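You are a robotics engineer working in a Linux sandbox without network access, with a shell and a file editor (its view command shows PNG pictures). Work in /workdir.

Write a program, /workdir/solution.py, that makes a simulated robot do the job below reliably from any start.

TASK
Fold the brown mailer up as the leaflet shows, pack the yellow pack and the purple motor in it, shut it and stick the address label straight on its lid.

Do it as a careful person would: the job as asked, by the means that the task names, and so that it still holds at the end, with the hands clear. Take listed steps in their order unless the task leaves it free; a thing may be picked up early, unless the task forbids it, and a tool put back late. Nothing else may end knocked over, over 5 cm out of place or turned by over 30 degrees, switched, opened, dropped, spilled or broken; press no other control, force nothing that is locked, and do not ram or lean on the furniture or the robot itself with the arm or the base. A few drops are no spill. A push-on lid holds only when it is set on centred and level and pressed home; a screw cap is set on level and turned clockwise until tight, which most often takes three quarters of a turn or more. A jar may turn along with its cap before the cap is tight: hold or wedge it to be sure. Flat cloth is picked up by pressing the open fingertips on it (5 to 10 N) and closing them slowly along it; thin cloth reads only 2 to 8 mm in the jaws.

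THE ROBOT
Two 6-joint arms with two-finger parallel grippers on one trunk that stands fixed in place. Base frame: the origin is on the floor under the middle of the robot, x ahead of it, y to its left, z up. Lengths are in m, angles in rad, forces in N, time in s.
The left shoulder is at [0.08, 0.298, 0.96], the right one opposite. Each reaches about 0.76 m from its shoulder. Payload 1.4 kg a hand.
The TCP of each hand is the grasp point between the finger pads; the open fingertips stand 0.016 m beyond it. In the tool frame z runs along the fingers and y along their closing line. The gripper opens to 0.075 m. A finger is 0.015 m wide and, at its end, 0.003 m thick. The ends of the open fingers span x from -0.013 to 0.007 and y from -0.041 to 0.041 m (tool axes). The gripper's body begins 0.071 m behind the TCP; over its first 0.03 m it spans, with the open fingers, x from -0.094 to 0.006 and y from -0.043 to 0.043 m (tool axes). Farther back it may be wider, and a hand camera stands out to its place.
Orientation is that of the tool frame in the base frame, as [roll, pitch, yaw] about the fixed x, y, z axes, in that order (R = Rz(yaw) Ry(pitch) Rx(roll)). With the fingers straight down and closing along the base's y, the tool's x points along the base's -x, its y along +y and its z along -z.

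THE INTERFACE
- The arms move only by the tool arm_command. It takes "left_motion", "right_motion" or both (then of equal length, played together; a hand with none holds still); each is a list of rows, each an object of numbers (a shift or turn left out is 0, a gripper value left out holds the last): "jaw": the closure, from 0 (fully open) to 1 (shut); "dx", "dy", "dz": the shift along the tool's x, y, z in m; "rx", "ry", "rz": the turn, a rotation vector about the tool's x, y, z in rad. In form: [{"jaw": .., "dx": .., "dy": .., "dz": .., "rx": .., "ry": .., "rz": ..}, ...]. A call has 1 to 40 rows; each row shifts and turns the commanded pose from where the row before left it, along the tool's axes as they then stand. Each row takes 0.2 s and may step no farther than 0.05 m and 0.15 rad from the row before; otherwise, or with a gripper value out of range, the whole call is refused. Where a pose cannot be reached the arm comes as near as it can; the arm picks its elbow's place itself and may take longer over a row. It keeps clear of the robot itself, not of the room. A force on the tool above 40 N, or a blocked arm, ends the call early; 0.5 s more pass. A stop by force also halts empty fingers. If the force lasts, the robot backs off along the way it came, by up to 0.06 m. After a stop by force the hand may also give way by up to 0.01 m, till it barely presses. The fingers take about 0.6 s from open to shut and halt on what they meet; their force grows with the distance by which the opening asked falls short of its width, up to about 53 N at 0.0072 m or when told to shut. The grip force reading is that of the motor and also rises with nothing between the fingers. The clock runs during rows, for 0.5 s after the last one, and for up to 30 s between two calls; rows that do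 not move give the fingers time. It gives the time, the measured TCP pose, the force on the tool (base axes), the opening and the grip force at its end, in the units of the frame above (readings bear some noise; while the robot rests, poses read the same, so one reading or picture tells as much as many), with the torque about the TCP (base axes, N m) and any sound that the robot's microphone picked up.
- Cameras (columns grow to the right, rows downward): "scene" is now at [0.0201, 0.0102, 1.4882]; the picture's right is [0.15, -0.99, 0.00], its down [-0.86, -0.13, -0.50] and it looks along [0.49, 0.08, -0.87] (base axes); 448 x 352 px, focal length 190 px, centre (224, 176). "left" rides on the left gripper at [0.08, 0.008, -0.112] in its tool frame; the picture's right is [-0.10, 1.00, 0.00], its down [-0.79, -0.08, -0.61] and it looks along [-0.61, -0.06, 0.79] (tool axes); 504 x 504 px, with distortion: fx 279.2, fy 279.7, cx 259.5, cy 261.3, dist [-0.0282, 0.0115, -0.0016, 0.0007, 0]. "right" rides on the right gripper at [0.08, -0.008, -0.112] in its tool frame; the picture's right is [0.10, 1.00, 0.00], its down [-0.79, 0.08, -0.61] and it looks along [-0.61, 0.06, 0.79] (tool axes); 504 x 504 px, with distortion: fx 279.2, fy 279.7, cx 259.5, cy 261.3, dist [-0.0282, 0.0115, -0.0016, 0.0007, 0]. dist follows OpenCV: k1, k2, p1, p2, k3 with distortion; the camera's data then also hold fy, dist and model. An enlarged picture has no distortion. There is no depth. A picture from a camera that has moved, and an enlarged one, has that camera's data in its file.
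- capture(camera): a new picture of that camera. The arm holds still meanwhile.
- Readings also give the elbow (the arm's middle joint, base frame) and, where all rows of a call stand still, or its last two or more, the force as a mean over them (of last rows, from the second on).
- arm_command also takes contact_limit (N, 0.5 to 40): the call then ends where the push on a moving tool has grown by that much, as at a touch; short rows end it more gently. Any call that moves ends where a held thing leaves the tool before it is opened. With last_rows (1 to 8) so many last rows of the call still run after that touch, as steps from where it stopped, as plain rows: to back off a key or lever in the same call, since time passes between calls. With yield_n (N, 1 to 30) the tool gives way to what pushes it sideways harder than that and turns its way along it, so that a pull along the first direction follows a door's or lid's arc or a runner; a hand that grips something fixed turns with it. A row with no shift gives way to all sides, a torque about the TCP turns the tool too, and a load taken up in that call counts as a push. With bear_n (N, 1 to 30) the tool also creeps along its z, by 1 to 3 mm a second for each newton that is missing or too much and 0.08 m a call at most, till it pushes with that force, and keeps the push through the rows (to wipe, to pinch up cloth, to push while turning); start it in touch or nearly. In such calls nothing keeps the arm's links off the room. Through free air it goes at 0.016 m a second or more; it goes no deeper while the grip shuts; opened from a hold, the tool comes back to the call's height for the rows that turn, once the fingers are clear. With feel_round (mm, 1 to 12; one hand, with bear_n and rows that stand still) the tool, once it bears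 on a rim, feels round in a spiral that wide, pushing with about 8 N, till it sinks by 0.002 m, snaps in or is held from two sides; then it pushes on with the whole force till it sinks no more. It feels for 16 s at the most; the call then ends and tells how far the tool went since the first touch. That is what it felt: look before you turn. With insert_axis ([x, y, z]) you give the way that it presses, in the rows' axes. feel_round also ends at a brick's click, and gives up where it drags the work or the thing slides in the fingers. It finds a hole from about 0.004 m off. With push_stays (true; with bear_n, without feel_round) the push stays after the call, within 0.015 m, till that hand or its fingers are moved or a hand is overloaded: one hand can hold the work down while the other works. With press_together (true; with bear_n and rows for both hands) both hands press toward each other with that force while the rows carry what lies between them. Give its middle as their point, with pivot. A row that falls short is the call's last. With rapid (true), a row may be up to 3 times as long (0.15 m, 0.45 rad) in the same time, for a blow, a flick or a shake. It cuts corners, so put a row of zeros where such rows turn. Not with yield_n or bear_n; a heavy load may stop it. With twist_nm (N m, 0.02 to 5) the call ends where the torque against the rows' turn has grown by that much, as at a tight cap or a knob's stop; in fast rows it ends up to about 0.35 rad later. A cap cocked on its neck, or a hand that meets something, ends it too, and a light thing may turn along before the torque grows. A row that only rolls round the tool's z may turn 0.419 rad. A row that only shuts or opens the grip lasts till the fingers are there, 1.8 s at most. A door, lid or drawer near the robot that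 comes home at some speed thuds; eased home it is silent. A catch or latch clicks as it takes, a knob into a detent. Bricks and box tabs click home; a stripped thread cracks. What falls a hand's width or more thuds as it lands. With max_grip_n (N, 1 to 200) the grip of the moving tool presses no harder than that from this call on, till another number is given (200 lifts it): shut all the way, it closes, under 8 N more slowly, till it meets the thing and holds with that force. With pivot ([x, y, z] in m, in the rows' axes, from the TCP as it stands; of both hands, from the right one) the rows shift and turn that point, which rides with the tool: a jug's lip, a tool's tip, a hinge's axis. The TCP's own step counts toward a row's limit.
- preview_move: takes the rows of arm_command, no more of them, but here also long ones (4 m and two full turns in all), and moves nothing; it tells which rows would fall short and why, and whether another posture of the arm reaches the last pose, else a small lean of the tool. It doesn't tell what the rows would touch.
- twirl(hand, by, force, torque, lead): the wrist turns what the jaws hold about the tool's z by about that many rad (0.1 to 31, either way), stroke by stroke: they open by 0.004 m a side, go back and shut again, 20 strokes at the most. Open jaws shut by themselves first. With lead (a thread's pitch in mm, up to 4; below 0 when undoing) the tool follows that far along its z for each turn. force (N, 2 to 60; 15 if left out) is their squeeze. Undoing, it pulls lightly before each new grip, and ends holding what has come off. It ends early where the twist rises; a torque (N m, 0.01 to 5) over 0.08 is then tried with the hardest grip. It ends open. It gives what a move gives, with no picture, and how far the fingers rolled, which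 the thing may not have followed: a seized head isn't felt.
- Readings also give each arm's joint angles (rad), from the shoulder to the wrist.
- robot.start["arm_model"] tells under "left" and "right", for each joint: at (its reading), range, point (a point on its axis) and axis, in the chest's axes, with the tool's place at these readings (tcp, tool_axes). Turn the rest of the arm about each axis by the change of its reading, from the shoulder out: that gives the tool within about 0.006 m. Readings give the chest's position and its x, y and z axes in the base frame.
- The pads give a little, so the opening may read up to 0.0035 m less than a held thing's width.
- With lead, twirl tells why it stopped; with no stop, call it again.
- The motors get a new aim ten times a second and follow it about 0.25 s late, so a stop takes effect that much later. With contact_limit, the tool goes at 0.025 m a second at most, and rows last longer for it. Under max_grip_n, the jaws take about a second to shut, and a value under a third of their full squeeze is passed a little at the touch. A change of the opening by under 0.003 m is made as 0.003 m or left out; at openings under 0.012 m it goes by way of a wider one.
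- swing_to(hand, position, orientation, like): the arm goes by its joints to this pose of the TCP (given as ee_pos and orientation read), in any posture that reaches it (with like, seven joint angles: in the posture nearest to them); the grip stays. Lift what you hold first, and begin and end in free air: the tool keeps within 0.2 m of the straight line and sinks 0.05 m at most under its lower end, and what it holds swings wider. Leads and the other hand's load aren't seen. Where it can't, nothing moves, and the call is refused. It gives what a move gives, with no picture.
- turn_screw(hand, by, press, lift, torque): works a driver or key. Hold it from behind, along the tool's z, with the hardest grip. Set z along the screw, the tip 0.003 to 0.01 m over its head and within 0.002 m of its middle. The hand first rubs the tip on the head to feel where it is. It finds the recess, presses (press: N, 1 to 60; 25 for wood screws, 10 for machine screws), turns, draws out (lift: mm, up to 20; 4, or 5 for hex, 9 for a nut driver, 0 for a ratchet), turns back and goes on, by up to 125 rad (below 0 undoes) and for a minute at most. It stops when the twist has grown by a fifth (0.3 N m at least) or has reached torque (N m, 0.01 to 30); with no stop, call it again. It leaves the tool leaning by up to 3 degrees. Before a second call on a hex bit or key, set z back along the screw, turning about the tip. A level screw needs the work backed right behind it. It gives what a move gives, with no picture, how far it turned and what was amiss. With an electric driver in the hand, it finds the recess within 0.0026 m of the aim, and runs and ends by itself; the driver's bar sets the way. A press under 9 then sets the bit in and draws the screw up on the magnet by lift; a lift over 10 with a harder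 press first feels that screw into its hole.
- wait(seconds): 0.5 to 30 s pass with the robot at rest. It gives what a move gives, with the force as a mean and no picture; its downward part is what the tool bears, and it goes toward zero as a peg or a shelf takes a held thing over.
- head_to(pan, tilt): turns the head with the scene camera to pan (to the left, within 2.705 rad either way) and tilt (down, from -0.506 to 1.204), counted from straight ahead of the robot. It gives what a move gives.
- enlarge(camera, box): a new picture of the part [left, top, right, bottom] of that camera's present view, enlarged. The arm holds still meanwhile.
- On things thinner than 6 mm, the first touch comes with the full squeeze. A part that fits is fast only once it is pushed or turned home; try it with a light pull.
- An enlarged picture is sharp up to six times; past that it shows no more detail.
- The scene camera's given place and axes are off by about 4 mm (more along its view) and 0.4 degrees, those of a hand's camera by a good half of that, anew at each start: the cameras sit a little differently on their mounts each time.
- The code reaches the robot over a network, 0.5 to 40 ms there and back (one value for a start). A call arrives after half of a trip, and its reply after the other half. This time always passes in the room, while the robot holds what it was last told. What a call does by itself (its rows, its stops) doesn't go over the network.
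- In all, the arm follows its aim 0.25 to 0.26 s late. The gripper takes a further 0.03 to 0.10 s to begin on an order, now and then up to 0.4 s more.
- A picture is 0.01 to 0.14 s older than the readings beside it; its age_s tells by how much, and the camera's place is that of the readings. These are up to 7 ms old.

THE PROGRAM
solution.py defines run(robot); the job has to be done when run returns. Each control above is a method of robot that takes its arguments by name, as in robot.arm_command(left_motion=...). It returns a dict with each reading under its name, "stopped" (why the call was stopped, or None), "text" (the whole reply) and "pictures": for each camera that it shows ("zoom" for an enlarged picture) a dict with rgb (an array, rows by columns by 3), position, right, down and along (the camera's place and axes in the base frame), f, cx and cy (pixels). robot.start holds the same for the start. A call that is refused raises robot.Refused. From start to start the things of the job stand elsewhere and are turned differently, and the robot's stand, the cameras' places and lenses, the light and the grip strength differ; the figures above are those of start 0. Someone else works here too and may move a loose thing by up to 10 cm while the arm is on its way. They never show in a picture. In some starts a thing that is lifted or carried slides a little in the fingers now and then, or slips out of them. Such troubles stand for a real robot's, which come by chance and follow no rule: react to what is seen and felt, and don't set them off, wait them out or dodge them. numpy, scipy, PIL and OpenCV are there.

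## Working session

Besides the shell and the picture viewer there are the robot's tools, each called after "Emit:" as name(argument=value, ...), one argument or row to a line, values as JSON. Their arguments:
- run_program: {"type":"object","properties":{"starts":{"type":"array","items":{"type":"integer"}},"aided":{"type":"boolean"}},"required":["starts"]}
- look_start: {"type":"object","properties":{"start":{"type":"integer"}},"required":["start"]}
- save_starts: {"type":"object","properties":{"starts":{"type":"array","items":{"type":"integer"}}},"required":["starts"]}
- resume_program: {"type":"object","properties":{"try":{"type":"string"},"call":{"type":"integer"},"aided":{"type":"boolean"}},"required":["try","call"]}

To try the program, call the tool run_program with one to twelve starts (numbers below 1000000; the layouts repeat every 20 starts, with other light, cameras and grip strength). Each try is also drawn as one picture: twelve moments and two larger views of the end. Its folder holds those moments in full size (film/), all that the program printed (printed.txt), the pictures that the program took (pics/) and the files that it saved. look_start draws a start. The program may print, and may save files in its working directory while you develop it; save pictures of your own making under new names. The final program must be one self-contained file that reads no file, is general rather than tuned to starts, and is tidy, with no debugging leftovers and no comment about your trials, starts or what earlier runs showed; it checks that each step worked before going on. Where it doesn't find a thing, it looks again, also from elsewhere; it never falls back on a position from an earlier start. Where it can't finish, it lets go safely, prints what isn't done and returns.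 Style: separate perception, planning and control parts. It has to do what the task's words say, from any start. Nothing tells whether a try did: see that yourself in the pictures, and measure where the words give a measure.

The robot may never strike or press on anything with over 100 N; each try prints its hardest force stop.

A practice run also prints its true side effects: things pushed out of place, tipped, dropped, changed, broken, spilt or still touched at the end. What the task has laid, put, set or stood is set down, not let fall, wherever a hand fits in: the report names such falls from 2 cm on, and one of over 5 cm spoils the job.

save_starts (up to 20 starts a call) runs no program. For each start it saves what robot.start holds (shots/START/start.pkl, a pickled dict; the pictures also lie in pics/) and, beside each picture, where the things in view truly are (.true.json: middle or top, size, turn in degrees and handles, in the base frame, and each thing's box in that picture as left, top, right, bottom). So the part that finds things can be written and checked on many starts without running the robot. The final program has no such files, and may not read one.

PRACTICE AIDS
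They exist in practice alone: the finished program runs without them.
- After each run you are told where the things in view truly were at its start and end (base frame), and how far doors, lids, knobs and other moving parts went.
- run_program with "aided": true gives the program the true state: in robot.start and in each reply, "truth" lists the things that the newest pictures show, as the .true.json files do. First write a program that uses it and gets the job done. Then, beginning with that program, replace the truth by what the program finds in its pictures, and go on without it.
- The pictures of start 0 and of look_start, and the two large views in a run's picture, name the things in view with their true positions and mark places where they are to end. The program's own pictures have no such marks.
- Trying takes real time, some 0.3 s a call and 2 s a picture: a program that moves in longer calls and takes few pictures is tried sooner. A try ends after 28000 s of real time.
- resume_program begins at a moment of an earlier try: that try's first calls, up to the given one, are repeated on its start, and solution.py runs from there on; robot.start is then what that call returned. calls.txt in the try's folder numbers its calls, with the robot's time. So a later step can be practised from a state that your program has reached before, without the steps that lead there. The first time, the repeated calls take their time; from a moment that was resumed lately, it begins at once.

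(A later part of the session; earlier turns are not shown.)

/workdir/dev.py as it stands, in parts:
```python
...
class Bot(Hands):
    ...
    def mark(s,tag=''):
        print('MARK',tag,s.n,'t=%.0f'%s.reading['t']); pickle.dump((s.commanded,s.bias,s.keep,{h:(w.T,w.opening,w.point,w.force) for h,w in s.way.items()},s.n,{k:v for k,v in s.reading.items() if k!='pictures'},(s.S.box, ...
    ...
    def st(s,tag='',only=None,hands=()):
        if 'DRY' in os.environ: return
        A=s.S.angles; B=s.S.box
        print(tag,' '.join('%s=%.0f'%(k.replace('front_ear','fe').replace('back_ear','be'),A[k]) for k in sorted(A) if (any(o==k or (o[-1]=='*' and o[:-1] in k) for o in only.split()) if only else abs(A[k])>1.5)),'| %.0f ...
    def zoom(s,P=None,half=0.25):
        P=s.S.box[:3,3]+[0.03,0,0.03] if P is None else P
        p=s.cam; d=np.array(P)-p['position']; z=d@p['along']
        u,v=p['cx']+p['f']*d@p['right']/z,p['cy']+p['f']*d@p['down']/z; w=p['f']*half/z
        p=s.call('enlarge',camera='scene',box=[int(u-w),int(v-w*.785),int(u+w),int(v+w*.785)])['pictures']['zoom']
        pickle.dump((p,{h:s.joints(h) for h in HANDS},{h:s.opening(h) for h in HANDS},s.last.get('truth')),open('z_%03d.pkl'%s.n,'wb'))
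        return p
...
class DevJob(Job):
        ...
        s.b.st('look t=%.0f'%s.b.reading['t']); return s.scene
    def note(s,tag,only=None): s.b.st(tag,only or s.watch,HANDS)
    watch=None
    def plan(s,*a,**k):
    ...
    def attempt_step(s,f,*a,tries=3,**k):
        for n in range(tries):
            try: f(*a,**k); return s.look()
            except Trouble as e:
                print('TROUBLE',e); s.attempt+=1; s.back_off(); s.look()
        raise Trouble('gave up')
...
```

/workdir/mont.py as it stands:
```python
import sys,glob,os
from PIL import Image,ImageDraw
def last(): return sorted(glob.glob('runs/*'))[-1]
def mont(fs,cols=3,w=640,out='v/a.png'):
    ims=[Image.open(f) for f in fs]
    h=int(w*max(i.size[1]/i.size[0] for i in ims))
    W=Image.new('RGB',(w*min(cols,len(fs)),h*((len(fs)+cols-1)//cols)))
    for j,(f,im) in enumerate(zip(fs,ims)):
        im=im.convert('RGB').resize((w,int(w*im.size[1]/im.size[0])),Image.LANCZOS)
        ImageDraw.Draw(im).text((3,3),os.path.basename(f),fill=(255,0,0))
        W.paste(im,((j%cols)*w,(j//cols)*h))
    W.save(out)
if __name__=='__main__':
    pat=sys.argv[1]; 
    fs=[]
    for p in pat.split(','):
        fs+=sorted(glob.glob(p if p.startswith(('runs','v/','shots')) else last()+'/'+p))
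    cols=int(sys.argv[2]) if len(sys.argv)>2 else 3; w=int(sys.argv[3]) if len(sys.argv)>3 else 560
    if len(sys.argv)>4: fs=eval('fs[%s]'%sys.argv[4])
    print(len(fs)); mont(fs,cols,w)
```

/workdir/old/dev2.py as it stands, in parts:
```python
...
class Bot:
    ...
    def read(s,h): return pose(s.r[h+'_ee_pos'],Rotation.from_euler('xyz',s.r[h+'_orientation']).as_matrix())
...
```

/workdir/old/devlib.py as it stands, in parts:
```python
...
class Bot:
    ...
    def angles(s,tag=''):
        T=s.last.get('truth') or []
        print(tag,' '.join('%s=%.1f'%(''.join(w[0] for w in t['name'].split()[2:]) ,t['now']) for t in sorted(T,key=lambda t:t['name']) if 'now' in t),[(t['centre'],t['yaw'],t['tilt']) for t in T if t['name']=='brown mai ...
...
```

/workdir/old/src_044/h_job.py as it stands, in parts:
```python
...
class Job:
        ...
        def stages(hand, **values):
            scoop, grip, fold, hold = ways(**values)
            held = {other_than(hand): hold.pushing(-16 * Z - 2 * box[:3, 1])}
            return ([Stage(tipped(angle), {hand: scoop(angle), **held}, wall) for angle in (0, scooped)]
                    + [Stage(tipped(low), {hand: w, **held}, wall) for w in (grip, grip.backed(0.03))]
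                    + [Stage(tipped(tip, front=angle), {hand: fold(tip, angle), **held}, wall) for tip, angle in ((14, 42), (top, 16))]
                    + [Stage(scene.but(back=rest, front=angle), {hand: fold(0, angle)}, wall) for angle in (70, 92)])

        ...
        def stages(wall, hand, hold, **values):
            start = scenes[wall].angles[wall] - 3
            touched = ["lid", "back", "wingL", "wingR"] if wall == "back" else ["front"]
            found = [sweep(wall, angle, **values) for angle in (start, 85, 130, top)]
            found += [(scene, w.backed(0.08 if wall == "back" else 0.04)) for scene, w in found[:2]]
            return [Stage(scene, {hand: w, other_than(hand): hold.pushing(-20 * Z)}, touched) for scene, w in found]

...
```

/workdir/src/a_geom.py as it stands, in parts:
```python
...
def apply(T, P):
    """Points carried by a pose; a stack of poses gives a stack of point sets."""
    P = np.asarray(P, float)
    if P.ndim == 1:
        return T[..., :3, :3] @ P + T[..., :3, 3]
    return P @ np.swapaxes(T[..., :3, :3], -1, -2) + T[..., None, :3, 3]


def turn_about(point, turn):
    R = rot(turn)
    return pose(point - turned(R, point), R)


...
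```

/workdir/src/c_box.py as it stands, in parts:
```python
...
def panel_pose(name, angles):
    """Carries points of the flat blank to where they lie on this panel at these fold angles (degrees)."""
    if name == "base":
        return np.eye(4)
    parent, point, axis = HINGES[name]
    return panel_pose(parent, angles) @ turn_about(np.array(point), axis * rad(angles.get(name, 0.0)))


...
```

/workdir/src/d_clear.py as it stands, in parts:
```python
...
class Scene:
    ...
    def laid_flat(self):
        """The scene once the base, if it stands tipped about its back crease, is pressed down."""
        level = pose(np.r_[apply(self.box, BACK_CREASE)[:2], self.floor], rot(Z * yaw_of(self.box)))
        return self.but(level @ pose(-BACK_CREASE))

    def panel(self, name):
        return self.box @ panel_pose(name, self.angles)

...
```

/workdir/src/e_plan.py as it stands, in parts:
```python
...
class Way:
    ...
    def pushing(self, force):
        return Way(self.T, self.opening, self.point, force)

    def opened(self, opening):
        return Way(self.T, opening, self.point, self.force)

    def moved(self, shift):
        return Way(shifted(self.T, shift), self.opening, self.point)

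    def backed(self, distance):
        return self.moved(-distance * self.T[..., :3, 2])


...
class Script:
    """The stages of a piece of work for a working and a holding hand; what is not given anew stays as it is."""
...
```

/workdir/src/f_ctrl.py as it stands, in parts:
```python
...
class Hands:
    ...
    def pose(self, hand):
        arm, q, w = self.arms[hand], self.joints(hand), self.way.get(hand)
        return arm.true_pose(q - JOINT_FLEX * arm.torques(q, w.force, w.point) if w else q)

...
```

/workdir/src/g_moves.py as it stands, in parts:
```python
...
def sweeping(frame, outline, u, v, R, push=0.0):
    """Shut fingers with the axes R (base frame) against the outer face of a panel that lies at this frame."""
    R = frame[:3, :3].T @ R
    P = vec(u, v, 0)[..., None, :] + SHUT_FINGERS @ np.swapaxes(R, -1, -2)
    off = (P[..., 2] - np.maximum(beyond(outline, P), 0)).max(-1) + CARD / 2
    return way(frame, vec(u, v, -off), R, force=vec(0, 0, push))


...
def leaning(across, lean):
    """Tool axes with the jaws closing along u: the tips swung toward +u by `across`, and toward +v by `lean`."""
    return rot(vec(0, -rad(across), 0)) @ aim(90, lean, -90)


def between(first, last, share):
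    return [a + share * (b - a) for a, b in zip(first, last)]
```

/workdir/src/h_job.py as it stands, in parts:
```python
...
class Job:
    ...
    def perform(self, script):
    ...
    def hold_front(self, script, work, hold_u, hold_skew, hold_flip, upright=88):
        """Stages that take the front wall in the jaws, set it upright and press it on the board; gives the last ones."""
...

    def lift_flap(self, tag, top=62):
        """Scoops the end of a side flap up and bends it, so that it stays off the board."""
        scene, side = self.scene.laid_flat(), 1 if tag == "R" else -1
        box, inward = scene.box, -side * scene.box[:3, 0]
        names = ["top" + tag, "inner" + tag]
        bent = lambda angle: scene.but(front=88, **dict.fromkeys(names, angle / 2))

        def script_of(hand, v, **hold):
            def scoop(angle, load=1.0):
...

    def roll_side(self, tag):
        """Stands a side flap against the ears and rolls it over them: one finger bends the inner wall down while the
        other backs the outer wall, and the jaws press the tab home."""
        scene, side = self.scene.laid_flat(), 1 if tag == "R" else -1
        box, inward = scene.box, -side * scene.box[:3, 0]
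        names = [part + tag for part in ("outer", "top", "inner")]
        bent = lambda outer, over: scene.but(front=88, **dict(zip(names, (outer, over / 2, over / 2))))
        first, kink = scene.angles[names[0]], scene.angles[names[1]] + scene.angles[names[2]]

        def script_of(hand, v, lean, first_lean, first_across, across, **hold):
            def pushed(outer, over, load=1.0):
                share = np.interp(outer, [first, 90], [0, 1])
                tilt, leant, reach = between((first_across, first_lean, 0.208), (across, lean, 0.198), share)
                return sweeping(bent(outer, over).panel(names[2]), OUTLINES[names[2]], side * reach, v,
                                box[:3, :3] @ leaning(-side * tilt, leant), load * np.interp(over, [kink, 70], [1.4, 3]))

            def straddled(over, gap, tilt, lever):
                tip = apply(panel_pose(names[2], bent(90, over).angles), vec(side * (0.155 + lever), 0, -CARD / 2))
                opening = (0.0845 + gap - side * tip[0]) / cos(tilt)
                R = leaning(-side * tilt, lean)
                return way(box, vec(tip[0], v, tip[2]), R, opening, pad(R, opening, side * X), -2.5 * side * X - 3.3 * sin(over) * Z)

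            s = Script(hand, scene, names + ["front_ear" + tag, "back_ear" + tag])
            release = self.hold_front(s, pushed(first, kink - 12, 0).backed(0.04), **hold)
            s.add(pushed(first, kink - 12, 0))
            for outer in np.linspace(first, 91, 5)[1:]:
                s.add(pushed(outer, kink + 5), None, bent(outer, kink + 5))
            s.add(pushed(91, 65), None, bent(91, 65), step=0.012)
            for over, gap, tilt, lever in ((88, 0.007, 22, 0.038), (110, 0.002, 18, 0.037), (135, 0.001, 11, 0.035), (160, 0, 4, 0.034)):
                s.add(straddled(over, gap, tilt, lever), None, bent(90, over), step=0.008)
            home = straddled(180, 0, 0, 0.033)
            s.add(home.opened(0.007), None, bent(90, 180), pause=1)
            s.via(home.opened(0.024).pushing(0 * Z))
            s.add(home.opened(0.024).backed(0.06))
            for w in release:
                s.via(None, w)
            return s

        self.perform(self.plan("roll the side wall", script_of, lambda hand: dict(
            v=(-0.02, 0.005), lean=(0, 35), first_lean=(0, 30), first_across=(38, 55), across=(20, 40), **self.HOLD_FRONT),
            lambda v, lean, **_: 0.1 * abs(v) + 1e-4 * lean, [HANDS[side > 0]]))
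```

```bash
cd /workdir && python3 - <<'E'
import re
s=open('src/h_job.py').read()
a=s.index('    def lift_flap'); 
s=s[:a]+'''    def roll_side(self, tag):
        """Tips the mailer to get a finger under a side flap, stands the flap against the ears and rolls it over them:
        one finger bends the inner wall down while the other backs the outer wall, and the jaws press the tab home."""
        scene, side = self.scene.laid_flat(), 1 if tag == "R" else -1
        box = scene.box
        names = [part + tag for part in ("outer", "top", "inner")]
        bent = lambda outer, over: scene.but(front=88, **dict(zip(names, (outer, over / 2, over / 2))))
        rest, kink = scene.angles[names[0]], scene.angles[names[1]] + scene.angles[names[2]]
        first = max(rest, 24)
        tipping = box @ pose(0.016 * Z) @ turn_about(-side * 0.083 * X, -side * Y * rad(8)) @ inv(box)

        def script_of(hand, v, lean, first_lean, first_across, across, **hold):
            def pushed(outer, over, load=1.0):
                share = np.interp(outer, [first, 90], [0, 1])
                tilt, leant, reach = between((first_across, first_lean, 0.2), (across, lean, 0.198), share)
                return sweeping(bent(outer, over).panel(names[2]), OUTLINES[names[2]], side * reach, v,
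                                box[:3, :3] @ leaning(-side * tilt, leant), load * np.interp(over, [kink, 70], [1.4, 3]))

            def straddled(over, gap, tilt, lever):
                tip = apply(panel_pose(names[2], bent(90, over).angles), vec(side * (0.155 + lever), 0, -CARD / 2))
                opening = (0.0845 + gap - side * tip[0]) / cos(tilt)
                R = leaning(-side * tilt, lean)
                return way(box, vec(tip[0], v, tip[2]), R, opening, pad(R, opening, side * X), -2.5 * side * X - 3.3 * sin(over) * Z)

            s = Script(hand, scene, names + ["front_ear" + tag, "back_ear" + tag])
            under = pushed(first, kink, 0)
            under = under.moved(vec(0, 0, np.minimum(0, np.maximum(-0.012, scene.floor + 0.012 - apply(under.T, TIP)[..., 2]))))
            outside = under.moved(side * 0.04 * box[:3, 0])
            release = self.hold_front(s, outside.moved(0.02 * Z), **hold)
            if rest + kink / 2 < first:
                s.add(outside, Way(tipping @ release[0].T), s.scene.but(tipping @ box), pause=0)
            s.add(under)
            s.add(pushed(first + 6, kink + 5), release[0].pushing(-14 * Z), bent(first + 6, kink + 5), step=0.008)
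            for outer in np.linspace(first, 91, 5)[1:]:
                s.add(pushed(outer, kink + 5), None, bent(outer, kink + 5))
            s.add(pushed(91, 65), None, bent(91, 65), step=0.012)
            for over, gap, tilt, lever in ((88, 0.007, 22, 0.038), (110, 0.002, 18, 0.037), (135, 0.001, 11, 0.035), (160, 0, 4, 0.034)):
                s.add(straddled(over, gap, tilt, lever), None, bent(90, over), step=0.008)
            home = straddled(180, 0, 0, 0.033)
            s.add(home.opened(0.007), None, bent(90, 180), pause=1)
            s.via(home.opened(0.024).pushing(0 * Z))
            s.add(home.opened(0.024).backed(0.06))
            for w in release:
                s.via(None, w)
            return s

        self.perform(self.plan("roll the side wall", script_of, lambda hand: dict(
            v=(-0.02, 0.005), lean=(0, 35), first_lean=(0, 30), first_across=(45, 58), across=(20, 40), **self.HOLD_FRONT),
            lambda v, lean, **_: 0.1 * abs(v) + 1e-4 * lean, [HANDS[side > 0]]))
'''
open('src/h_job.py','w').write(s)
E
cat > solution.py <<'E'
exec(open('/workdir/dev.py').read())
def run(robot):
    j=DevJob(robot,3); j.slow=True; j.watch='back front_earL back_earL outerL topL innerL'
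    j.attempt_step(j.roll_side,'L',tries=1); j.b.mark(); j.b.zoom(half=0.12)
E
ls runs/048_start3/mark*; grep MARK runs/048_start3/printed.txt; WHY=1 python3 dry.py 3 runs/049_start3/mark_3_216.80.pkl
```

```text
runs/048_start3/mark_3_143.70.pkl
runs/048_start3/mark_3_166.80.pkl
runs/048_start3/mark_3_191.70.pkl
MARK  39 t=144
MARK  49 t=167
MARK  59 t=192
plan roll the side wall left v=-0.000247 lean=3.74 first_lean=4.99 first_across=56 across=39.3 hold_u=0.0342 hold_skew=25.6 hold_flip=-0.324 room 16 cost 1 6.7s
    0 l sl0.30/0.30 all61 fl61 tr84 pack76 | r sl0.37/0.37 all85 fl96 tr126 front_earR85 arms 207/216
    1 l sl0.30/0.30 all61 fl61 tr84 pack76 | r sl0.52/0.52 all43 fl56 tr117 front_earR43 arms 186/192
    4 l sl0.30/0.30 all41 fl41 tr84 pack69 | r sl0.50/0.50 all19 fl81 tr140 front19 arms 219/213
    5 l sl0.30/0.30 all20 fl41 tr88 innerL20 | r sl0.50/0.50 all19 fl81 tr140 front19 arms 191/185
    6 l sl0.33/0.30 all23 fl74 tr90 innerL23 | r sl0.60/0.66 all19 fl59 tr108 front19 arms 148/110
    7 l sl0.39/0.36 all25 fl95 tr97 innerL25 | r sl0.60/0.66 all19 fl59 tr108 front19 arms 133/124
    8 l sl0.48/0.46 all34 fl118 tr109 innerL34 | r sl0.60/0.66 all19 fl59 tr108 front19 arms 107/112
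    9 l sl0.53/0.53 all38 fl130 tr120 innerL38 | r sl0.60/0.66 all19 fl59 tr108 front19 arms 83/89
    10 l sl0.55/0.55 all41 fl133 tr128 innerL41 | r sl0.60/0.66 all19 fl59 tr108 front19 arms 57/60
    11 l sl0.64/0.66 all34 fl109 tr115 wingL34 | r sl0.60/0.66 all19 fl59 tr108 front19 arms 40/40
    12 l sl0.71/0.72 all33 fl71 tr114 lid33 | r sl0.60/0.66 all19 fl59 tr108 front19 arms 28/27
    13 l sl0.75/0.76 all30 fl62 tr114 lid30 | r sl0.60/0.66 all19 fl59 tr108 front19 arms 24/30
    14 l sl0.81/0.82 all26 fl56 tr116 lid26 | r sl0.60/0.66 all19 fl59 tr108 front19 arms 25/27
    15 l sl0.83/0.86 all20 fl53 tr118 back_earL20 | r sl0.60/0.66 all19 fl59 tr108 front19 arms 22/25
    16 l sl0.77/0.81 all16 fl52 tr119 back_earL16 | r sl0.60/0.66 all19 fl59 tr108 front19 arms 19/24
    18 l sl0.58/0.58 all45 fl111 tr137 lid45 | r sl0.60/0.66 all19 fl59 tr108 front19 arms 21/30
MARK  94 t=244
dry ok t=244
```

Emit:
resume_program(
  try="048_start3",
  call=59,
  aided=true,
)

```text
start 3: the program ran to its end; ended at 231 s after 24 calls; force stops 0; side effects: none; picture: runs/050_start3/film.png
truly, at the start (base frame, m): brown mailer middle [0.415, -0.01, 0.75], turned -90.0 degrees; yellow pack middle [0.58, 0.354, 0.762], turned -41.0 degrees; brown mailer inside top [0.419, -0.01, 0.752], turned -90.0 degrees; purple motor middle [0.569, 0.187, 0.767], turned 68.0 degrees; address label middle [0.418, -0.325, 0.824], turned -90.0 degrees; brown mailer left inner wall middle [0.415, 0.177, 0.75], turned to -0.0 degrees (shut 90.0, open 0.0); brown mailer left wall top middle [0.415, 0.142, 0.75], turned to -0.0 degrees (shut 90.0, open 0.0); brown mailer right front ear middle [0.332, -0.113, 0.75], turned to -0.0 degrees (shut 90.0, open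 0.0); brown mailer left front ear middle [0.332, 0.093, 0.75], turned to -0.0 degrees (shut 90.0, open 0.0); brown mailer left outer wall middle [0.415, 0.106, 0.75], turned to -0.0 degrees (shut 90.0, open 0.0); brown mailer right wall top middle [0.415, -0.162, 0.75], turned to -0.0 degrees (shut 90.0, open 0.0); brown mailer right outer wall middle [0.415, -0.126, 0.75], turned to 0.0 degrees (shut 90.0, open 0.0); brown mailer right inner wall middle [0.415, -0.197, 0.75], turned to -0.0 degrees (shut 90.0, open 0.0); brown mailer front wall middle [0.331, -0.01, 0.75], turned to 0.0 degrees (shut 90.0, open 0.0); brown mailer left back ear middle [0.498, 0.093, 0.75], turned to 0.0 degrees (shut 90.0, open 0.0); brown mailer right back ear middle [0.498, -0.113, 0.75], turned to 0.0 degrees (shut 90.0, open 0.0)
truly, at the end (base frame, m): brown mailer middle [0.4, -0.018, 0.75], turned -86.0 degrees; yellow pack middle [0.58, 0.354, 0.762], turned -41.0 degrees; brown mailer inside top [0.404, -0.018, 0.752], turned -86.0 degrees; purple motor middle [0.569, 0.187, 0.767], turned 68.0 degrees; address label middle [0.418, -0.325, 0.824], turned -90.0 degrees; label feeder middle [0.461, -0.325, 0.786], turned -90.0 degrees; brown mailer right inner wall middle [0.414, -0.204, 0.753], turned to 1.3 degrees (shut 90.0, open 0.0); brown mailer left wall top middle [0.391, 0.107, 0.804], turned to 42.5 degrees (shut 90.0, open 0.0); brown mailer right front ear middle [0.351, -0.124, 0.781], turned to -1.1 degrees (shut 90.0, open 0.0); brown mailer right wall top middle [0.411, -0.169, 0.751], turned to 1.2 degrees (shut 90.0, open 0.0); brown mailer left inner wall middle [0.393, 0.081, 0.825], turned to 52.4 degrees (shut 90.0, open 0.0); brown mailer right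 outer wall middle [0.409, -0.134, 0.751], turned to 0.6 degrees (shut 90.0, open 0.0); brown mailer left outer wall middle [0.393, 0.086, 0.776], turned to 50.1 degrees (shut 90.0, open 0.0); brown mailer left front ear middle [0.361, 0.06, 0.785], turned to 89.2 degrees (shut 90.0, open 0.0); brown mailer left lid wing middle [0.503, 0.085, 0.849], turned to -13.8 degrees (shut 90.0, open 0.0); brown mailer right lid wing middle [0.509, -0.106, 0.853], turned to 7.5 degrees (shut 90.0, open 0.0)
truly, parts that move: brown mailer left inner wall turns from 90 (shut) to 0 (open) degrees: -0 at the start, -0 to 98 on the way, 52.4 at the end; brown mailer left wall top turns from 90 (shut) to 0 (open) degrees: -0 at the start, -0 to 83.8 on the way, 42.5 at the end; brown mailer right front ear turns from 90 (shut) to 0 (open) degrees: -0 at the start, -1.1 to -0 on the way, -1.1 at the end; brown mailer left front ear turns from 90 (shut) to 0 (open) degrees: -0 at the start, -0 to 90.7 on the way, 89.2 at the end; brown mailer left outer wall turns from 90 (shut) to 0 (open) degrees: -0 at the start, -0 to 90.4 on the way, 50.1 at the end; brown mailer right wall top turns from 90 (shut) to 0 (open) degrees: -0 at the start, -0 to 2.3 on the way, 1.2 at the end; brown mailer right outer wall turns from 90 (shut) to 0 (open) degrees: 0 at the start, 0 to 2.6 on the way, 0.6 at the end; brown mailer right inner wall turns from 90 (shut) to 0 (open) degrees: -0 at the start, -0 to 1.9 on the way, 1.3 at the end
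9.3 hold_u=0.0344 hold_skew=25.3 hold_flip=-0.758 room 16 cost 1 6.9s
1 back=60 beL=83 feL=91 innerL=-0 outerL=0 topL=0 | 406 -10 -85.0 t0 l err[1, -2, 1] F[0, -1, 0] r err[-1, -2, -1] F[1, 0, 0]
2 back=61 beL=83 feL=91 innerL=-0 outerL=0 topL=0 | 406 -9 -85.0 t0 l err[1, -2, 1] F[1, -1, 1] r err[-1, 0, 0] F[0, 2, 0]
3 back=61 beL=83 feL=91 innerL=-0 outerL=0 topL=0 | 405 -10 -85.0 t0 l err[1, -2, 1] F[0, -1, 0] r err[-2, 0, 0] F[1, -1, 10]
4 back=61 beL=83 feL=91 innerL=-0 outerL=0 topL=0 | 404 -11 -85.0 t8 l err[1, -2, 0] F[0, -1, 1] r err[1, -2, -4] F[0, 0, 0]
5 back=61 beL=83 feL=91 innerL=0 outerL=1 topL=0 | 404 -11 -85.0 t8 l err[-1, 0, -1] F[-1, 1, -1] r err[1, -2, -5] F[0, 0, 0]
6 back=61 beL=83 feL=91 innerL=7 outerL=22 topL=8 | 399 -22 -86.0 t0 l err[3, 0, 1] F[0, 0, -1] r err[8, -7, 0] F[4, -1, 17]
7 back=61 beL=83 feL=91 innerL=8 outerL=31 topL=9 | 399 -22 -86.0 t0 l err[2, 0, 1] F[-1, 1, -2] r err[8, -6, 0] F[4, -1, 17]
8 back=61 beL=83 feL=91 innerL=8 outerL=48 topL=9 | 399 -22 -86.0 t0 l err[1, -1, 1] F[-1, -1, -1] r err[9, -6, 0] F[4, -1, 17]
9 back=61 beL=83 feL=91 innerL=8 outerL=64 topL=8 | 399 -22 -86.0 t0 l err[2, -1, 0] F[-1, 0, -1] r err[9, -6, 0] F[3, -1, 17]
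10 back=61 beL=85 feL=91 innerL=7 outerL=82 topL=8 | 399 -22 -86.0 t0 l err[2, -2, 0] F[-2, -3, -1] r err[9, -6, 0] F[3, -1, 16]
11 back=61 beL=90 feL=91 innerL=13 outerL=90 topL=40 | 399 -22 -86.0 t0 l err[-7, -2, -4] F[-2, -1, 2] r err[9, -6, -1] F[3, -1, 16]
12 back=61 beL=88 feL=91 innerL=12 outerL=87 topL=69 | 399 -22 -86.0 t0 l err[10, 0, 4] F[0, -2, 1] r err[9, -6, -1] F[3, 0, 17]
13 back=61 beL=88 feL=91 innerL=17 outerL=86 topL=84 | 399 -22 -86.0 t0 l err[10, 0, 6] F[-1, -2, 2] r err[9, -6, -1] F[3, -1, 18]
14 back=61 beL=95 feL=91 innerL=38 outerL=90 topL=78 | 399 -22 -86.0 t0 l err[13, 0, 11] F[-1, -1, 4] r err[9, -7, -1] F[3, -1, 18]
15 back=62 beL=92 feL=91 innerL=71 outerL=90 topL=76 | 399 -22 -86.0 t0 l err[12, 0, 13] F[-2, -2, 5] r err[9, -6, 0] F[3, -1, 16]
16 back=62 beL=90 feL=89 innerL=98 outerL=90 topL=74 | 399 -22 -86.0 t0 l err[13, 0, 13] F[-2, -1, 6] r err[9, -6, 0] F[3, -1, 17]
18 back=62 beL=83 feL=89 innerL=53 outerL=52 topL=43 | 399 -22 -86.0 t0 l err[3, -3, -1] F[0, 0, -1] r err[9, -6, 0] F[3, -1, 16]
22 back=62 beL=83 feL=89 innerL=54 outerL=52 topL=44 | 400 -18 -86.0 t0 l err[2, -3, -2] F[0, 0, 0] r err[-2, -1, -4] F[0, 0, -2]
look t=231 back=62 beL=83 front=81 feL=89 innerL=52 outerL=50 topL=42 wingL=-14 wingR=8 | 400 -18 -86.0 t0
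MARK  82 t=231
```

```bash
cd /workdir; python3 mont.py 'film/0[7-9]*.png,film/1[01]*.png,pics/*zoom.png' 3 640; ls runs/050_start3/film
```

```text
8
00_192s.png
01_192s.png
02_202s.png
03_202s.png
04_202s.png
05_213s.png
06_213s.png
07_224s.png
08_224s.png
09_224s.png
10_231s.png
11_231s.png
```

View /workdir/v/a.png

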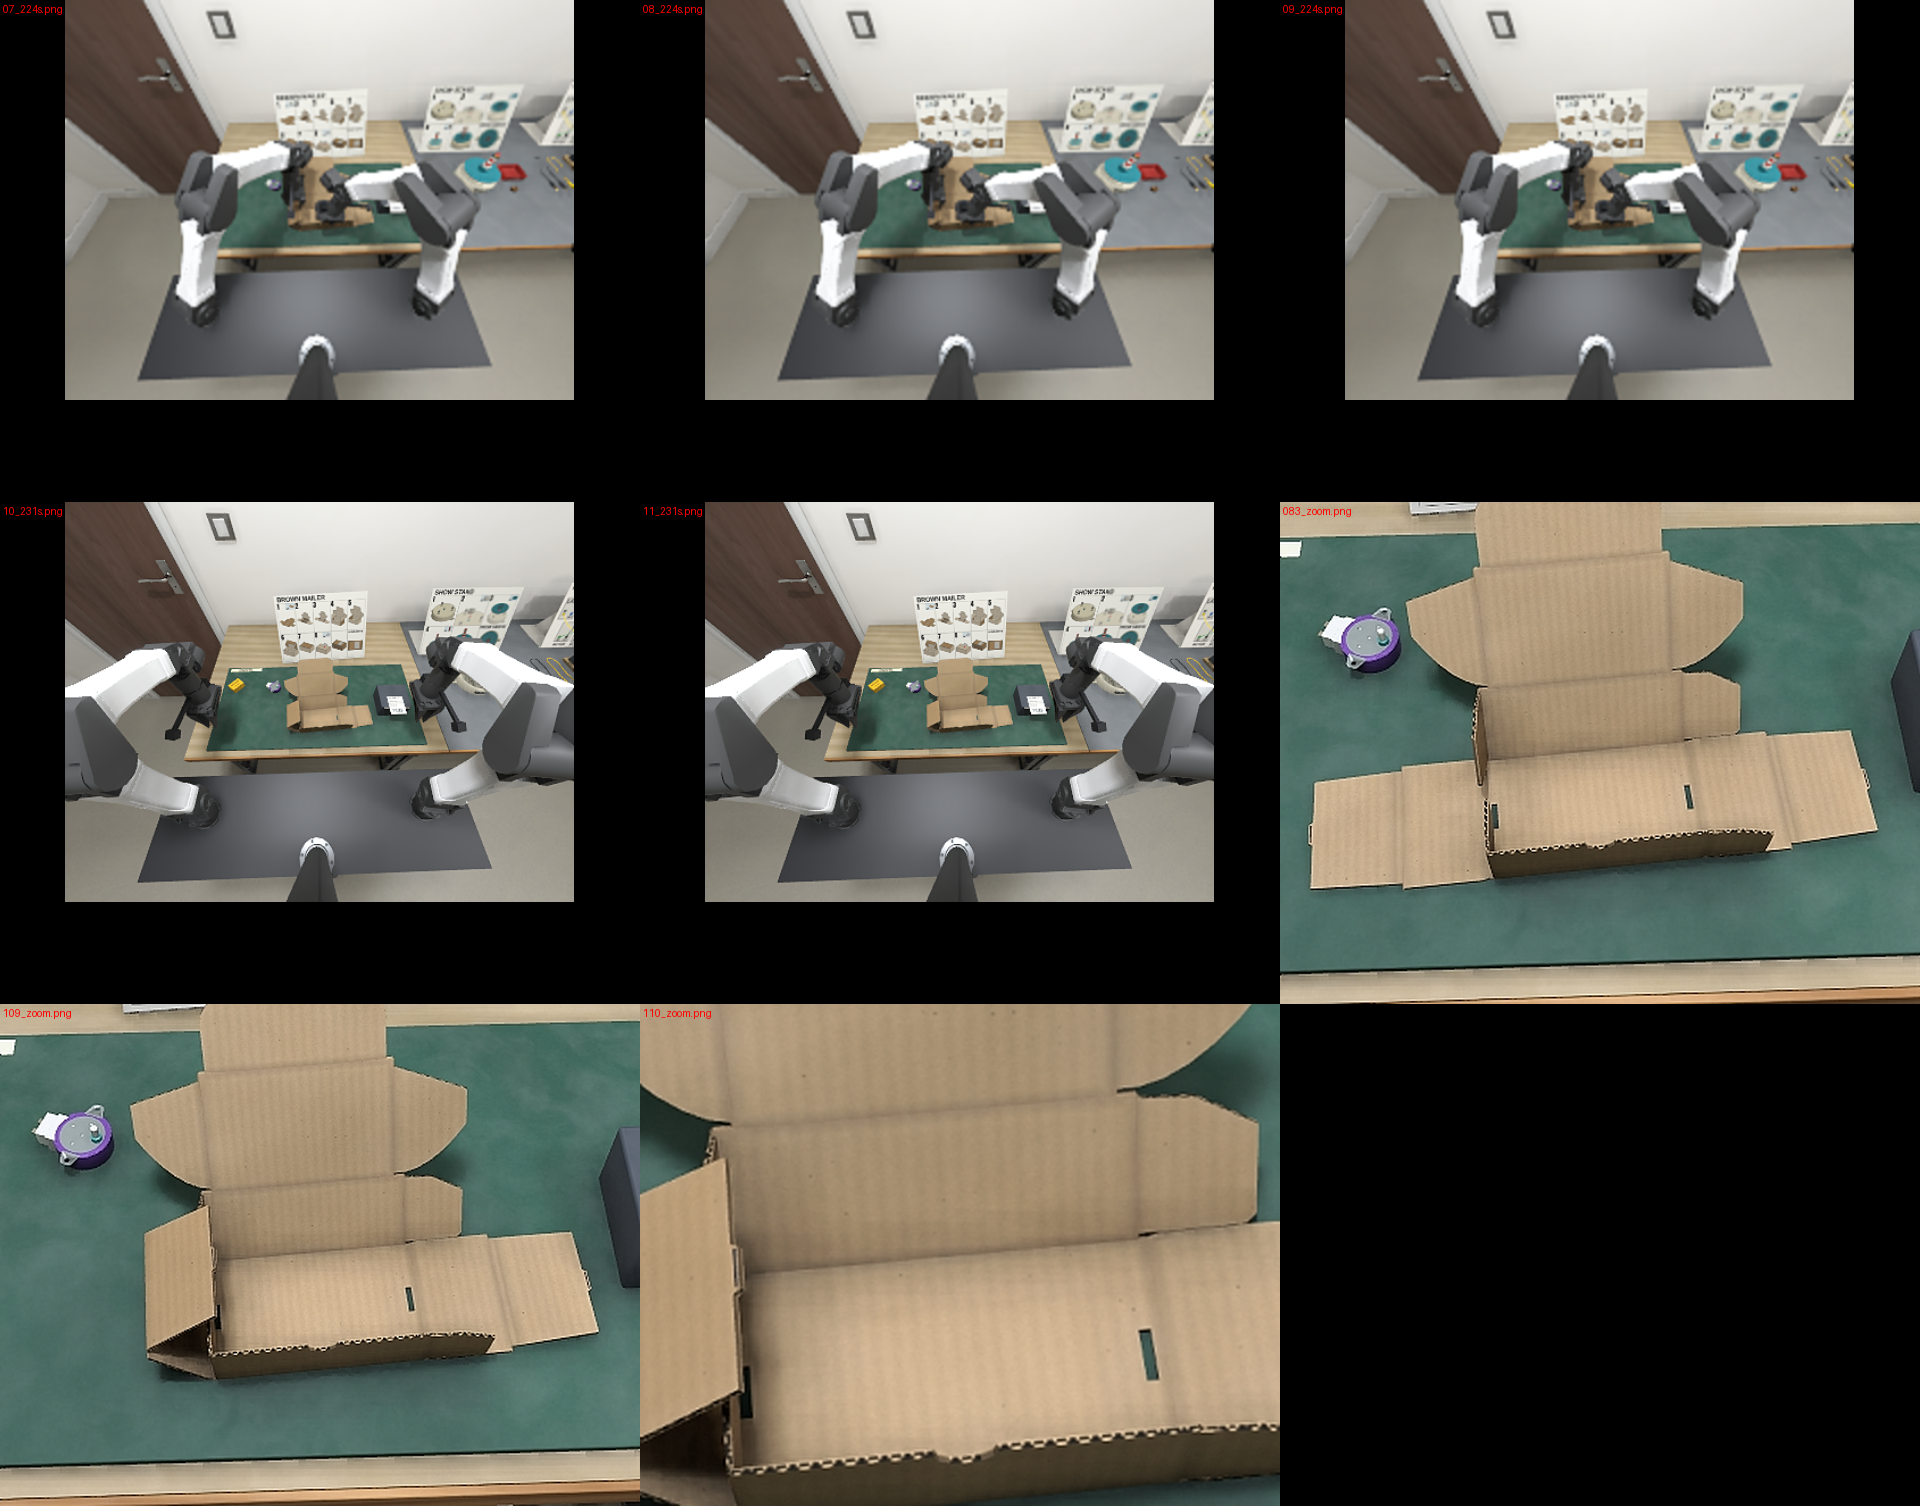

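```bash
cd /workdir && ls -la --time-style=full-iso runs/050_start3/solution.py runs/050_start3/printed.txt | cut -c30- && python3 - <<'E'
s=open('src/h_job.py').read()
a=s.index('    def roll_side'); 
s=s[:a]+'''    def roll_side(self, tag):
        """Tips the mailer to get a finger under a side flap, stands the flap against the ears and rolls it over them:
        one finger bends the inner wall down while the other backs the outer wall, and the jaws press the tab home."""
        scene, side = self.scene.laid_flat(), 1 if tag == "R" else -1
        box, inward = scene.box, -side * scene.box[:3, 0]
        names = [part + tag for part in ("outer", "top", "inner")]
        bent = lambda outer, over: scene.but(front=88, **dict(zip(names, (outer, over / 2, over / 2))))
        rest, kink = scene.angles[names[0]], scene.angles[names[1]] + scene.angles[names[2]]
        first = max(rest, 24)
        tipping = box @ pose(0.016 * Z) @ turn_about(-side * 0.083 * X, -side * Y * rad(8)) @ inv(box)

        def script_of(hand, v, lean, first_lean, first_across, across, **hold):
            def pushed(outer, over, load=1.0):
                share = np.interp(outer, [first, 90], [0, 1])
                tilt, leant, reach = between((first_across, first_lean, 0.2), (across, lean, 0.198), share)
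                return sweeping(bent(outer, over).panel(names[2]), OUTLINES[names[2]], side * reach, v,
                                box[:3, :3] @ leaning(-side * tilt, leant), load * np.interp(over, [kink, 70], [1.4, 3]))

            def backed(outer, load=1.0):
                R = leaning(-side * np.interp(outer, [45, 90], [54, 22]), lean)
                place = apply(panel_pose(names[0], {names[0]: outer}), vec(side * 0.138, v, -CARD / 2)[..., None, :])[..., 0, :]
                return way(box, place, R, 0.07, pad(R, 0.07, -side * X), -2 * load * side * X)

            def straddled(over, gap, tilt, lever):
                tip = apply(panel_pose(names[2], bent(90, over).angles), vec(side * (0.155 + lever), 0, -CARD / 2))
                opening = (0.0845 + gap - side * tip[0]) / cos(tilt)
                R = leaning(-side * tilt, lean)
                return way(box, vec(tip[0], v, tip[2]), R, opening, pad(R, opening, side * X), -side * X - (2 + 2 * sin(over)) * Z)

            s = Script(hand, scene, names + ["front_ear" + tag, "back_ear" + tag])
            if kink > 60:
                release = self.hold_front(s, backed(rest - 15, 0).backed(0.05), **hold)
                s.add(backed(rest - 15, 0))
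                for outer in np.linspace(rest, 90, 4)[1:]:
                    s.add(backed(outer), None, bent(outer, kink), step=0.012)
            else:
                under = pushed(first, kink, 0).moved(-0.012 * Z)
                outside = under.moved(-0.04 * inward)
                release = self.hold_front(s, outside.moved(0.02 * Z), **hold)
                if rest + kink / 2 < first:
                    s.via(None, release[0].moved(0 * Z))
                    s.add(outside, Way(tipping @ release[0].T), s.scene.but(tipping @ box))
                s.add(under)
                s.add(pushed(first, kink + 10), release[0].pushing(-2 * Z), bent(first, kink + 10), step=0.008, pause=0)
                s.via(None, release[0].pushing(-14 * Z), pause=0)
                for outer in np.linspace(first, 91, 5)[1:]:
                    s.add(pushed(outer, kink + 15), None, bent(outer, kink + 15))
                s.add(pushed(91, 65), None, bent(91, 65), step=0.012)
                s.add(straddled(88, 0.007, 22, 0.038), None, bent(90, 88), step=0.008)
            for over, gap, tilt, lever in ((110, 0.004, 18, 0.04), (130, 0.004, 10, 0.046), (150, 0.003, 2, 0.052)):
                s.add(straddled(over, gap, tilt, lever), None, bent(90, over), step=0.008)
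            s.stages[-1].pause = 0
            home = straddled(180, 0, 0, 0.045)
            s.add(home.opened(0.009), None, bent(90, 180), step=0.005)
            s.via(home.opened(0.0), pause=1)
            s.via(home.opened(0.024).pushing(0 * Z), pause=0)
            s.add(home.opened(0.024).backed(0.07))
            for w in release:
                s.via(None, w)
            return s

        self.perform(self.plan("roll the side wall", script_of, lambda hand: dict(
            v=(-0.025, 0.005), lean=(0, 35), first_lean=(0, 30), first_across=(45, 58), across=(20, 40), **self.HOLD_FRONT),
            lambda v, lean, **_: 0.1 * abs(v) + 1e-4 * lean, [HANDS[side > 0]]))
'''
open('src/h_job.py','w').write(s)
s=open('dev.py').read()
s=s.replace("def note(s,tag,only=None): s.b.st(tag,only or s.watch,HANDS)","def note(s,tag,only=None): s.b.st('%s o%.0f/%.0f'%(tag,1e3*s.b.opening('left'),1e3*s.b.opening('right')),only or s.watch,HANDS)")
open('dev.py','w').write(s)
E
cat > solution.py <<'E'
exec(open('/workdir/dev.py').read())
def run(robot):
    j=DevJob(robot,3); j.watch='back front front_earL back_earL outerL topL innerL'
    j.attempt_step(j.roll_side,'L',tries=1); j.b.mark()
    if j.scene.angles['innerL']<80:
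        j.slow=True; j.attempt_step(j.roll_side,'L',tries=1); j.b.mark()
    j.b.zoom(half=0.12)
E
WHY=1 python3 dry.py 3 runs/048_start3/mark_3_191.70.pkl | cut -c1-150 | grep -v '^  *[0-9] '; WHY=1 python3 dry.py 3 runs/050_start3/mark_3_*.pkl | cut -c1-150
```

```text
 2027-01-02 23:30:57.712745774 +0000 runs/050_start3/printed.txt
 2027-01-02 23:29:29.984592706 +0000 runs/050_start3/solution.py
plan roll the side wall left v=-4.75e-05 lean=3.55 first_lean=11.6 first_across=53.5 across=27.6 hold_u=0.0548 hold_skew=20.6 hold_flip=-0.419 room 12
    10 l sl0.49/0.48 all32 fl119 tr110 innerL32 | r sl0.59/0.66 all19 fl60 tr111 front19 arms 107/106
    11 l sl0.51/0.51 all37 fl131 tr127 innerL37 | r sl0.59/0.66 all19 fl60 tr111 front19 arms 81/68
    12 l sl0.59/0.59 all39 fl133 tr139 innerL39 | r sl0.59/0.66 all19 fl60 tr111 front19 arms 50/49
    13 l sl0.68/0.69 all38 fl108 tr124 wingL38 | r sl0.59/0.66 all19 fl60 tr111 front19 arms 28/34
    14 l sl0.71/0.73 all33 fl71 tr113 lid33 | r sl0.59/0.66 all19 fl60 tr111 front19 arms 37/40
    15 l sl0.76/0.78 all28 fl59 tr112 wingL28 | r sl0.59/0.66 all19 fl60 tr111 front19 arms 31/38
    16 l sl0.84/0.86 all22 fl50 tr113 lid22 | r sl0.59/0.66 all19 fl60 tr111 front19 arms 26/26
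    17 l sl0.81/0.83 all18 fl41 tr115 lid18 | r sl0.59/0.66 all19 fl60 tr111 front19 arms 20/23
    18 l sl0.80/0.82 all12 fl40 tr115 back_earL12 | r sl0.59/0.66 all19 fl60 tr111 front19 arms 25/24
    21 l sl0.58/0.58 all45 fl109 tr137 lid45 | r sl0.59/0.66 all19 fl60 tr111 front19 arms 28/34
MARK  73 t=217
dry ok t=217
plan roll the side wall left v=-4.68e-06 lean=6.04 first_lean=20.8 first_across=50.8 across=30.9 hold_u=0.0525 hold_skew=24.7 hold_flip=-0.561 room 12
    0 l sl0.37/0.37 all74 fl74 tr90 motor76 | r sl0.31/0.31 all82 fl97 tr121 feeder82 arms 135/133
    1 l sl0.37/0.37 all74 fl74 tr90 motor76 | r sl0.46/0.46 all39 fl56 tr113 front_earR39 arms 101/107
    4 l sl0.42/0.42 all41 fl45 tr93 innerL41 | r sl0.54/0.60 all19 fl59 tr108 front19 arms 89/80
    5 l sl0.62/0.62 all38 fl66 tr105 outerL38 | r sl0.54/0.60 all19 fl59 tr108 front19 arms 59/48
    6 l sl0.63/0.63 all37 fl71 tr111 wingL37 | r sl0.54/0.60 all19 fl59 tr108 front19 arms 46/38
    7 l sl0.69/0.69 all33 fl73 tr115 wingL33 | r sl0.54/0.60 all19 fl59 tr108 front19 arms 28/22
    8 l sl0.73/0.75 all30 fl59 tr102 lid30 | r sl0.54/0.60 all19 fl59 tr108 front19 arms 39/43
    9 l sl0.81/0.83 all24 fl50 tr104 wingL24 | r sl0.54/0.60 all19 fl59 tr108 front19 arms 22/33
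    10 l sl0.86/0.88 all19 fl40 tr105 lid19 | r sl0.54/0.60 all19 fl59 tr108 front19 arms 23/19
    11 l sl0.85/0.87 all12 fl39 tr106 back_earL12 | r sl0.54/0.60 all19 fl59 tr108 front19 arms 20/22
    14 l sl0.64/0.64 all46 fl109 tr124 lid46 | r sl0.54/0.60 all19 fl59 tr108 front19 arms 28/33
MARK  94 t=250
dry ok t=250
```

Emit:
resume_program(
  try="048_start3",
  call=59,
  aided=true,
)

```text
start 3: the program ran to its end; ended at 267 s after 40 calls; force stops 0; side effects: none; picture: runs/051_start3/film.png
truly, at the start (base frame, m): brown mailer middle [0.415, -0.01, 0.75], turned -90.0 degrees; yellow pack middle [0.58, 0.354, 0.762], turned -41.0 degrees; brown mailer inside top [0.419, -0.01, 0.752], turned -90.0 degrees; purple motor middle [0.569, 0.187, 0.767], turned 68.0 degrees; address label middle [0.418, -0.325, 0.824], turned -90.0 degrees; brown mailer left inner wall middle [0.415, 0.177, 0.75], turned to -0.0 degrees (shut 90.0, open 0.0); brown mailer left wall top middle [0.415, 0.142, 0.75], turned to -0.0 degrees (shut 90.0, open 0.0); brown mailer right front ear middle [0.332, -0.113, 0.75], turned to -0.0 degrees (shut 90.0, open 0.0); brown mailer left front ear middle [0.332, 0.093, 0.75], turned to -0.0 degrees (shut 90.0, open 0.0); brown mailer left outer wall middle [0.415, 0.106, 0.75], turned to -0.0 degrees (shut 90.0, open 0.0); brown mailer right wall top middle [0.415, -0.162, 0.75], turned to -0.0 degrees (shut 90.0, open 0.0); brown mailer right outer wall middle [0.415, -0.126, 0.75], turned to 0.0 degrees (shut 90.0, open 0.0); brown mailer right inner wall middle [0.415, -0.197, 0.75], turned to -0.0 degrees (shut 90.0, open 0.0); brown mailer front wall middle [0.331, -0.01, 0.75], turned to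 0.0 degrees (shut 90.0, open 0.0); brown mailer left back ear middle [0.498, 0.093, 0.75], turned to 0.0 degrees (shut 90.0, open 0.0); brown mailer right back ear middle [0.498, -0.113, 0.75], turned to 0.0 degrees (shut 90.0, open 0.0)
truly, at the end (base frame, m): brown mailer middle [0.404, -0.012, 0.75], turned -85.0 degrees; yellow pack middle [0.58, 0.354, 0.762], turned -41.0 degrees; brown mailer inside top [0.408, -0.012, 0.752], turned -85.0 degrees; purple motor middle [0.569, 0.187, 0.767], turned 68.0 degrees; address label middle [0.418, -0.325, 0.824], turned -90.0 degrees; label feeder middle [0.461, -0.325, 0.786], turned -90.0 degrees; brown mailer right inner wall middle [0.419, -0.198, 0.753], turned to 1.3 degrees (shut 90.0, open 0.0); brown mailer left wall top middle [0.394, 0.111, 0.805], turned to 46.1 degrees (shut 90.0, open 0.0); brown mailer left inner wall middle [0.395, 0.092, 0.833], turned to 29.2 degrees (shut 90.0, open 0.0); brown mailer right front ear middle [0.356, -0.119, 0.781], turned to -1.1 degrees (shut 90.0, open 0.0); brown mailer right wall top middle [0.416, -0.164, 0.751], turned to 1.2 degrees (shut 90.0, open 0.0); brown mailer left outer wall middle [0.395, 0.091, 0.776], turned to 51.4 degrees (shut 90.0, open 0.0); brown mailer right outer wall middle [0.413, -0.128, 0.751], turned to 0.5 degrees (shut 90.0, open 0.0); brown mailer left front ear middle [0.364, 0.064, 0.785], turned to 90.7 degrees (shut 90.0, open 0.0); brown mailer left lid wing middle [0.502, 0.091, 0.851], turned to -13.8 degrees (shut 90.0, open 0.0); brown mailer left back ear middle [0.442, 0.076, 0.788], turned to 78.8 degrees (shut 90.0, open 0.0)
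truly, parts that move: brown mailer left inner wall turns from 90 (shut) to 0 (open) degrees: -0 at the start, -0 to 57.4 on the way, 29.2 at the end; brown mailer left wall top turns from 90 (shut) to 0 (open) degrees: -0 at the start, -0 to 83 on the way, 46.1 at the end; brown mailer right front ear turns from 90 (shut) to 0 (open) degrees: -0 at the start, -1.1 to -0 on the way, -1.1 at the end; brown mailer left front ear turns from 90 (shut) to 0 (open) degrees: -0 at the start, -0 to 100 on the way, 90.7 at the end; brown mailer left outer wall turns from 90 (shut) to 0 (open) degrees: -0 at the start, -0 to 90.7 on the way, 51.4 at the end; brown mailer right wall top turns from 90 (shut) to 0 (open) degrees: -0 at the start, -0 to 1.3 on the way, 1.2 at the end; brown mailer right outer wall turns from 90 (shut) to 0 (open) degrees: 0 at the start, 0 to 0.8 on the way, 0.5 at the end; brown mailer right inner wall turns from 90 (shut) to 0 (open) degrees: -0 at the start, -0 to 1.3 on the way, 1.3 at the end
404 -11 -85.0 t0 l err[1, 0, 1] F[-1, 0, 2] r err[0, 0, 0] F[0, -1, 11]
5 o0/3 back=62 beL=80 front=88 feL=91 innerL=8 outerL=56 topL=45 | 404 -11 -85.0 t0 l err[4, -6, -2] F[-1, 0, 0] r err[0, 0, 0] F[-1, 2, 3]
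6 o0/3 back=62 beL=80 front=88 feL=91 innerL=8 outerL=56 topL=45 | 404 -12 -85.0 t0 l err[3, -5, -2] F[0, 1, -1] r err[1, 1, 0] F[-1, 1, 16]
7 o0/3 back=62 beL=80 front=88 feL=91 innerL=8 outerL=66 topL=51 | 404 -12 -85.0 t0 l err[2, -5, -3] F[-1, 0, -2] r err[0, 0, 0] F[0, 0, 14]
8 o0/3 back=62 beL=81 front=88 feL=91 innerL=9 outerL=74 topL=53 | 404 -12 -85.0 t0 l err[0, -5, -4] F[-2, -3, 1] r err[1, 1, 0] F[-1, 2, 14]
9 o0/3 back=62 beL=85 front=88 feL=91 innerL=10 outerL=81 topL=59 | 404 -12 -85.0 t0 l err[-1, -5, -6] F[0, 1, 0] r err[0, 0, 0] F[-1, 1, 14]
10 o0/3 back=62 beL=89 front=88 feL=91 innerL=11 outerL=89 topL=64 | 404 -12 -85.0 t0 l err[-4, -5, -7] F[-1, -2, 1] r err[0, 0, 0] F[0, 0, 13]
11 o0/3 back=62 beL=89 front=88 feL=91 innerL=11 outerL=89 topL=64 | 404 -12 -85.0 t0 l err[-2, -5, -9] F[-1, -1, 0] r err[0, 0, 0] F[0, 0, 14]
12 o55/3 back=62 beL=79 front=88 feL=91 innerL=21 outerL=71 topL=83 | 404 -12 -85.0 t0 l err[23, -4, 23] F[1, -3, 8] r err[0, 0, 0] F[0, 1, 14]
13 o52/3 back=62 beL=89 front=88 feL=91 innerL=32 outerL=76 topL=75 | 404 -12 -85.0 t0 l err[26, -5, 31] F[1, -4, 12] r err[0, 0, 0] F[-1, -1, 14]
14 o48/3 back=63 beL=98 front=87 feL=91 innerL=48 outerL=82 topL=62 | 404 -12 -85.0 t0 l err[32, -3, 39] F[-1, -4, 14] r err[0, 0, 0] F[-1, -1, 16]
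15 o38/3 back=65 beL=112 front=88 feL=92 innerL=49 outerL=90 topL=60 | 404 -12 -85.0 t0 l err[41, -4, 42] F[0, -5, 16] r err[0, 0, 0] F[0, 1, 14]
16 o8/3 back=65 beL=112 front=88 feL=96 innerL=50 outerL=91 topL=60 | 404 -12 -85.0 t0 l err[41, -2, 38] F[2, -2, 15] r err[0, 0, 0] F[-2, 0, 13]
17 o0/3 back=66 beL=112 front=88 feL=98 innerL=52 outerL=91 topL=59 | 404 -12 -85.0 t0 l err[39, -1, 36] F[0, -3, 13] r err[0, 0, 1] F[1, 0, 15]
18 o23/3 back=66 beL=111 front=88 feL=95 innerL=57 outerL=90 topL=55 | 404 -12 -85.0 t0 l err[49, -1, 38] F[3, -3, 10] r err[0, 0, 1] F[0, 1, 17]
19 o24/3 back=64 beL=79 front=88 feL=91 innerL=38 outerL=58 topL=62 | 404 -12 -85.0 t0 l err[4, -4, -2] F[1, 0, 0] r err[0, 0, 1] F[0, 0, 17]
23 o24/30 back=64 beL=79 front=81 feL=91 innerL=38 outerL=58 topL=63 | 404 -12 -85.0 t0 l err[4, -4, -2] F[0, -1, 0] r err[-2, -1, -4] F[0, -1, -1]
look t=267 back=64 beL=79 front=81 feL=91 innerL=29 outerL=51 topL=46 wingL=-14 wingR=8 | 404 -12 -85.0 t0
MARK  98 t=267
```

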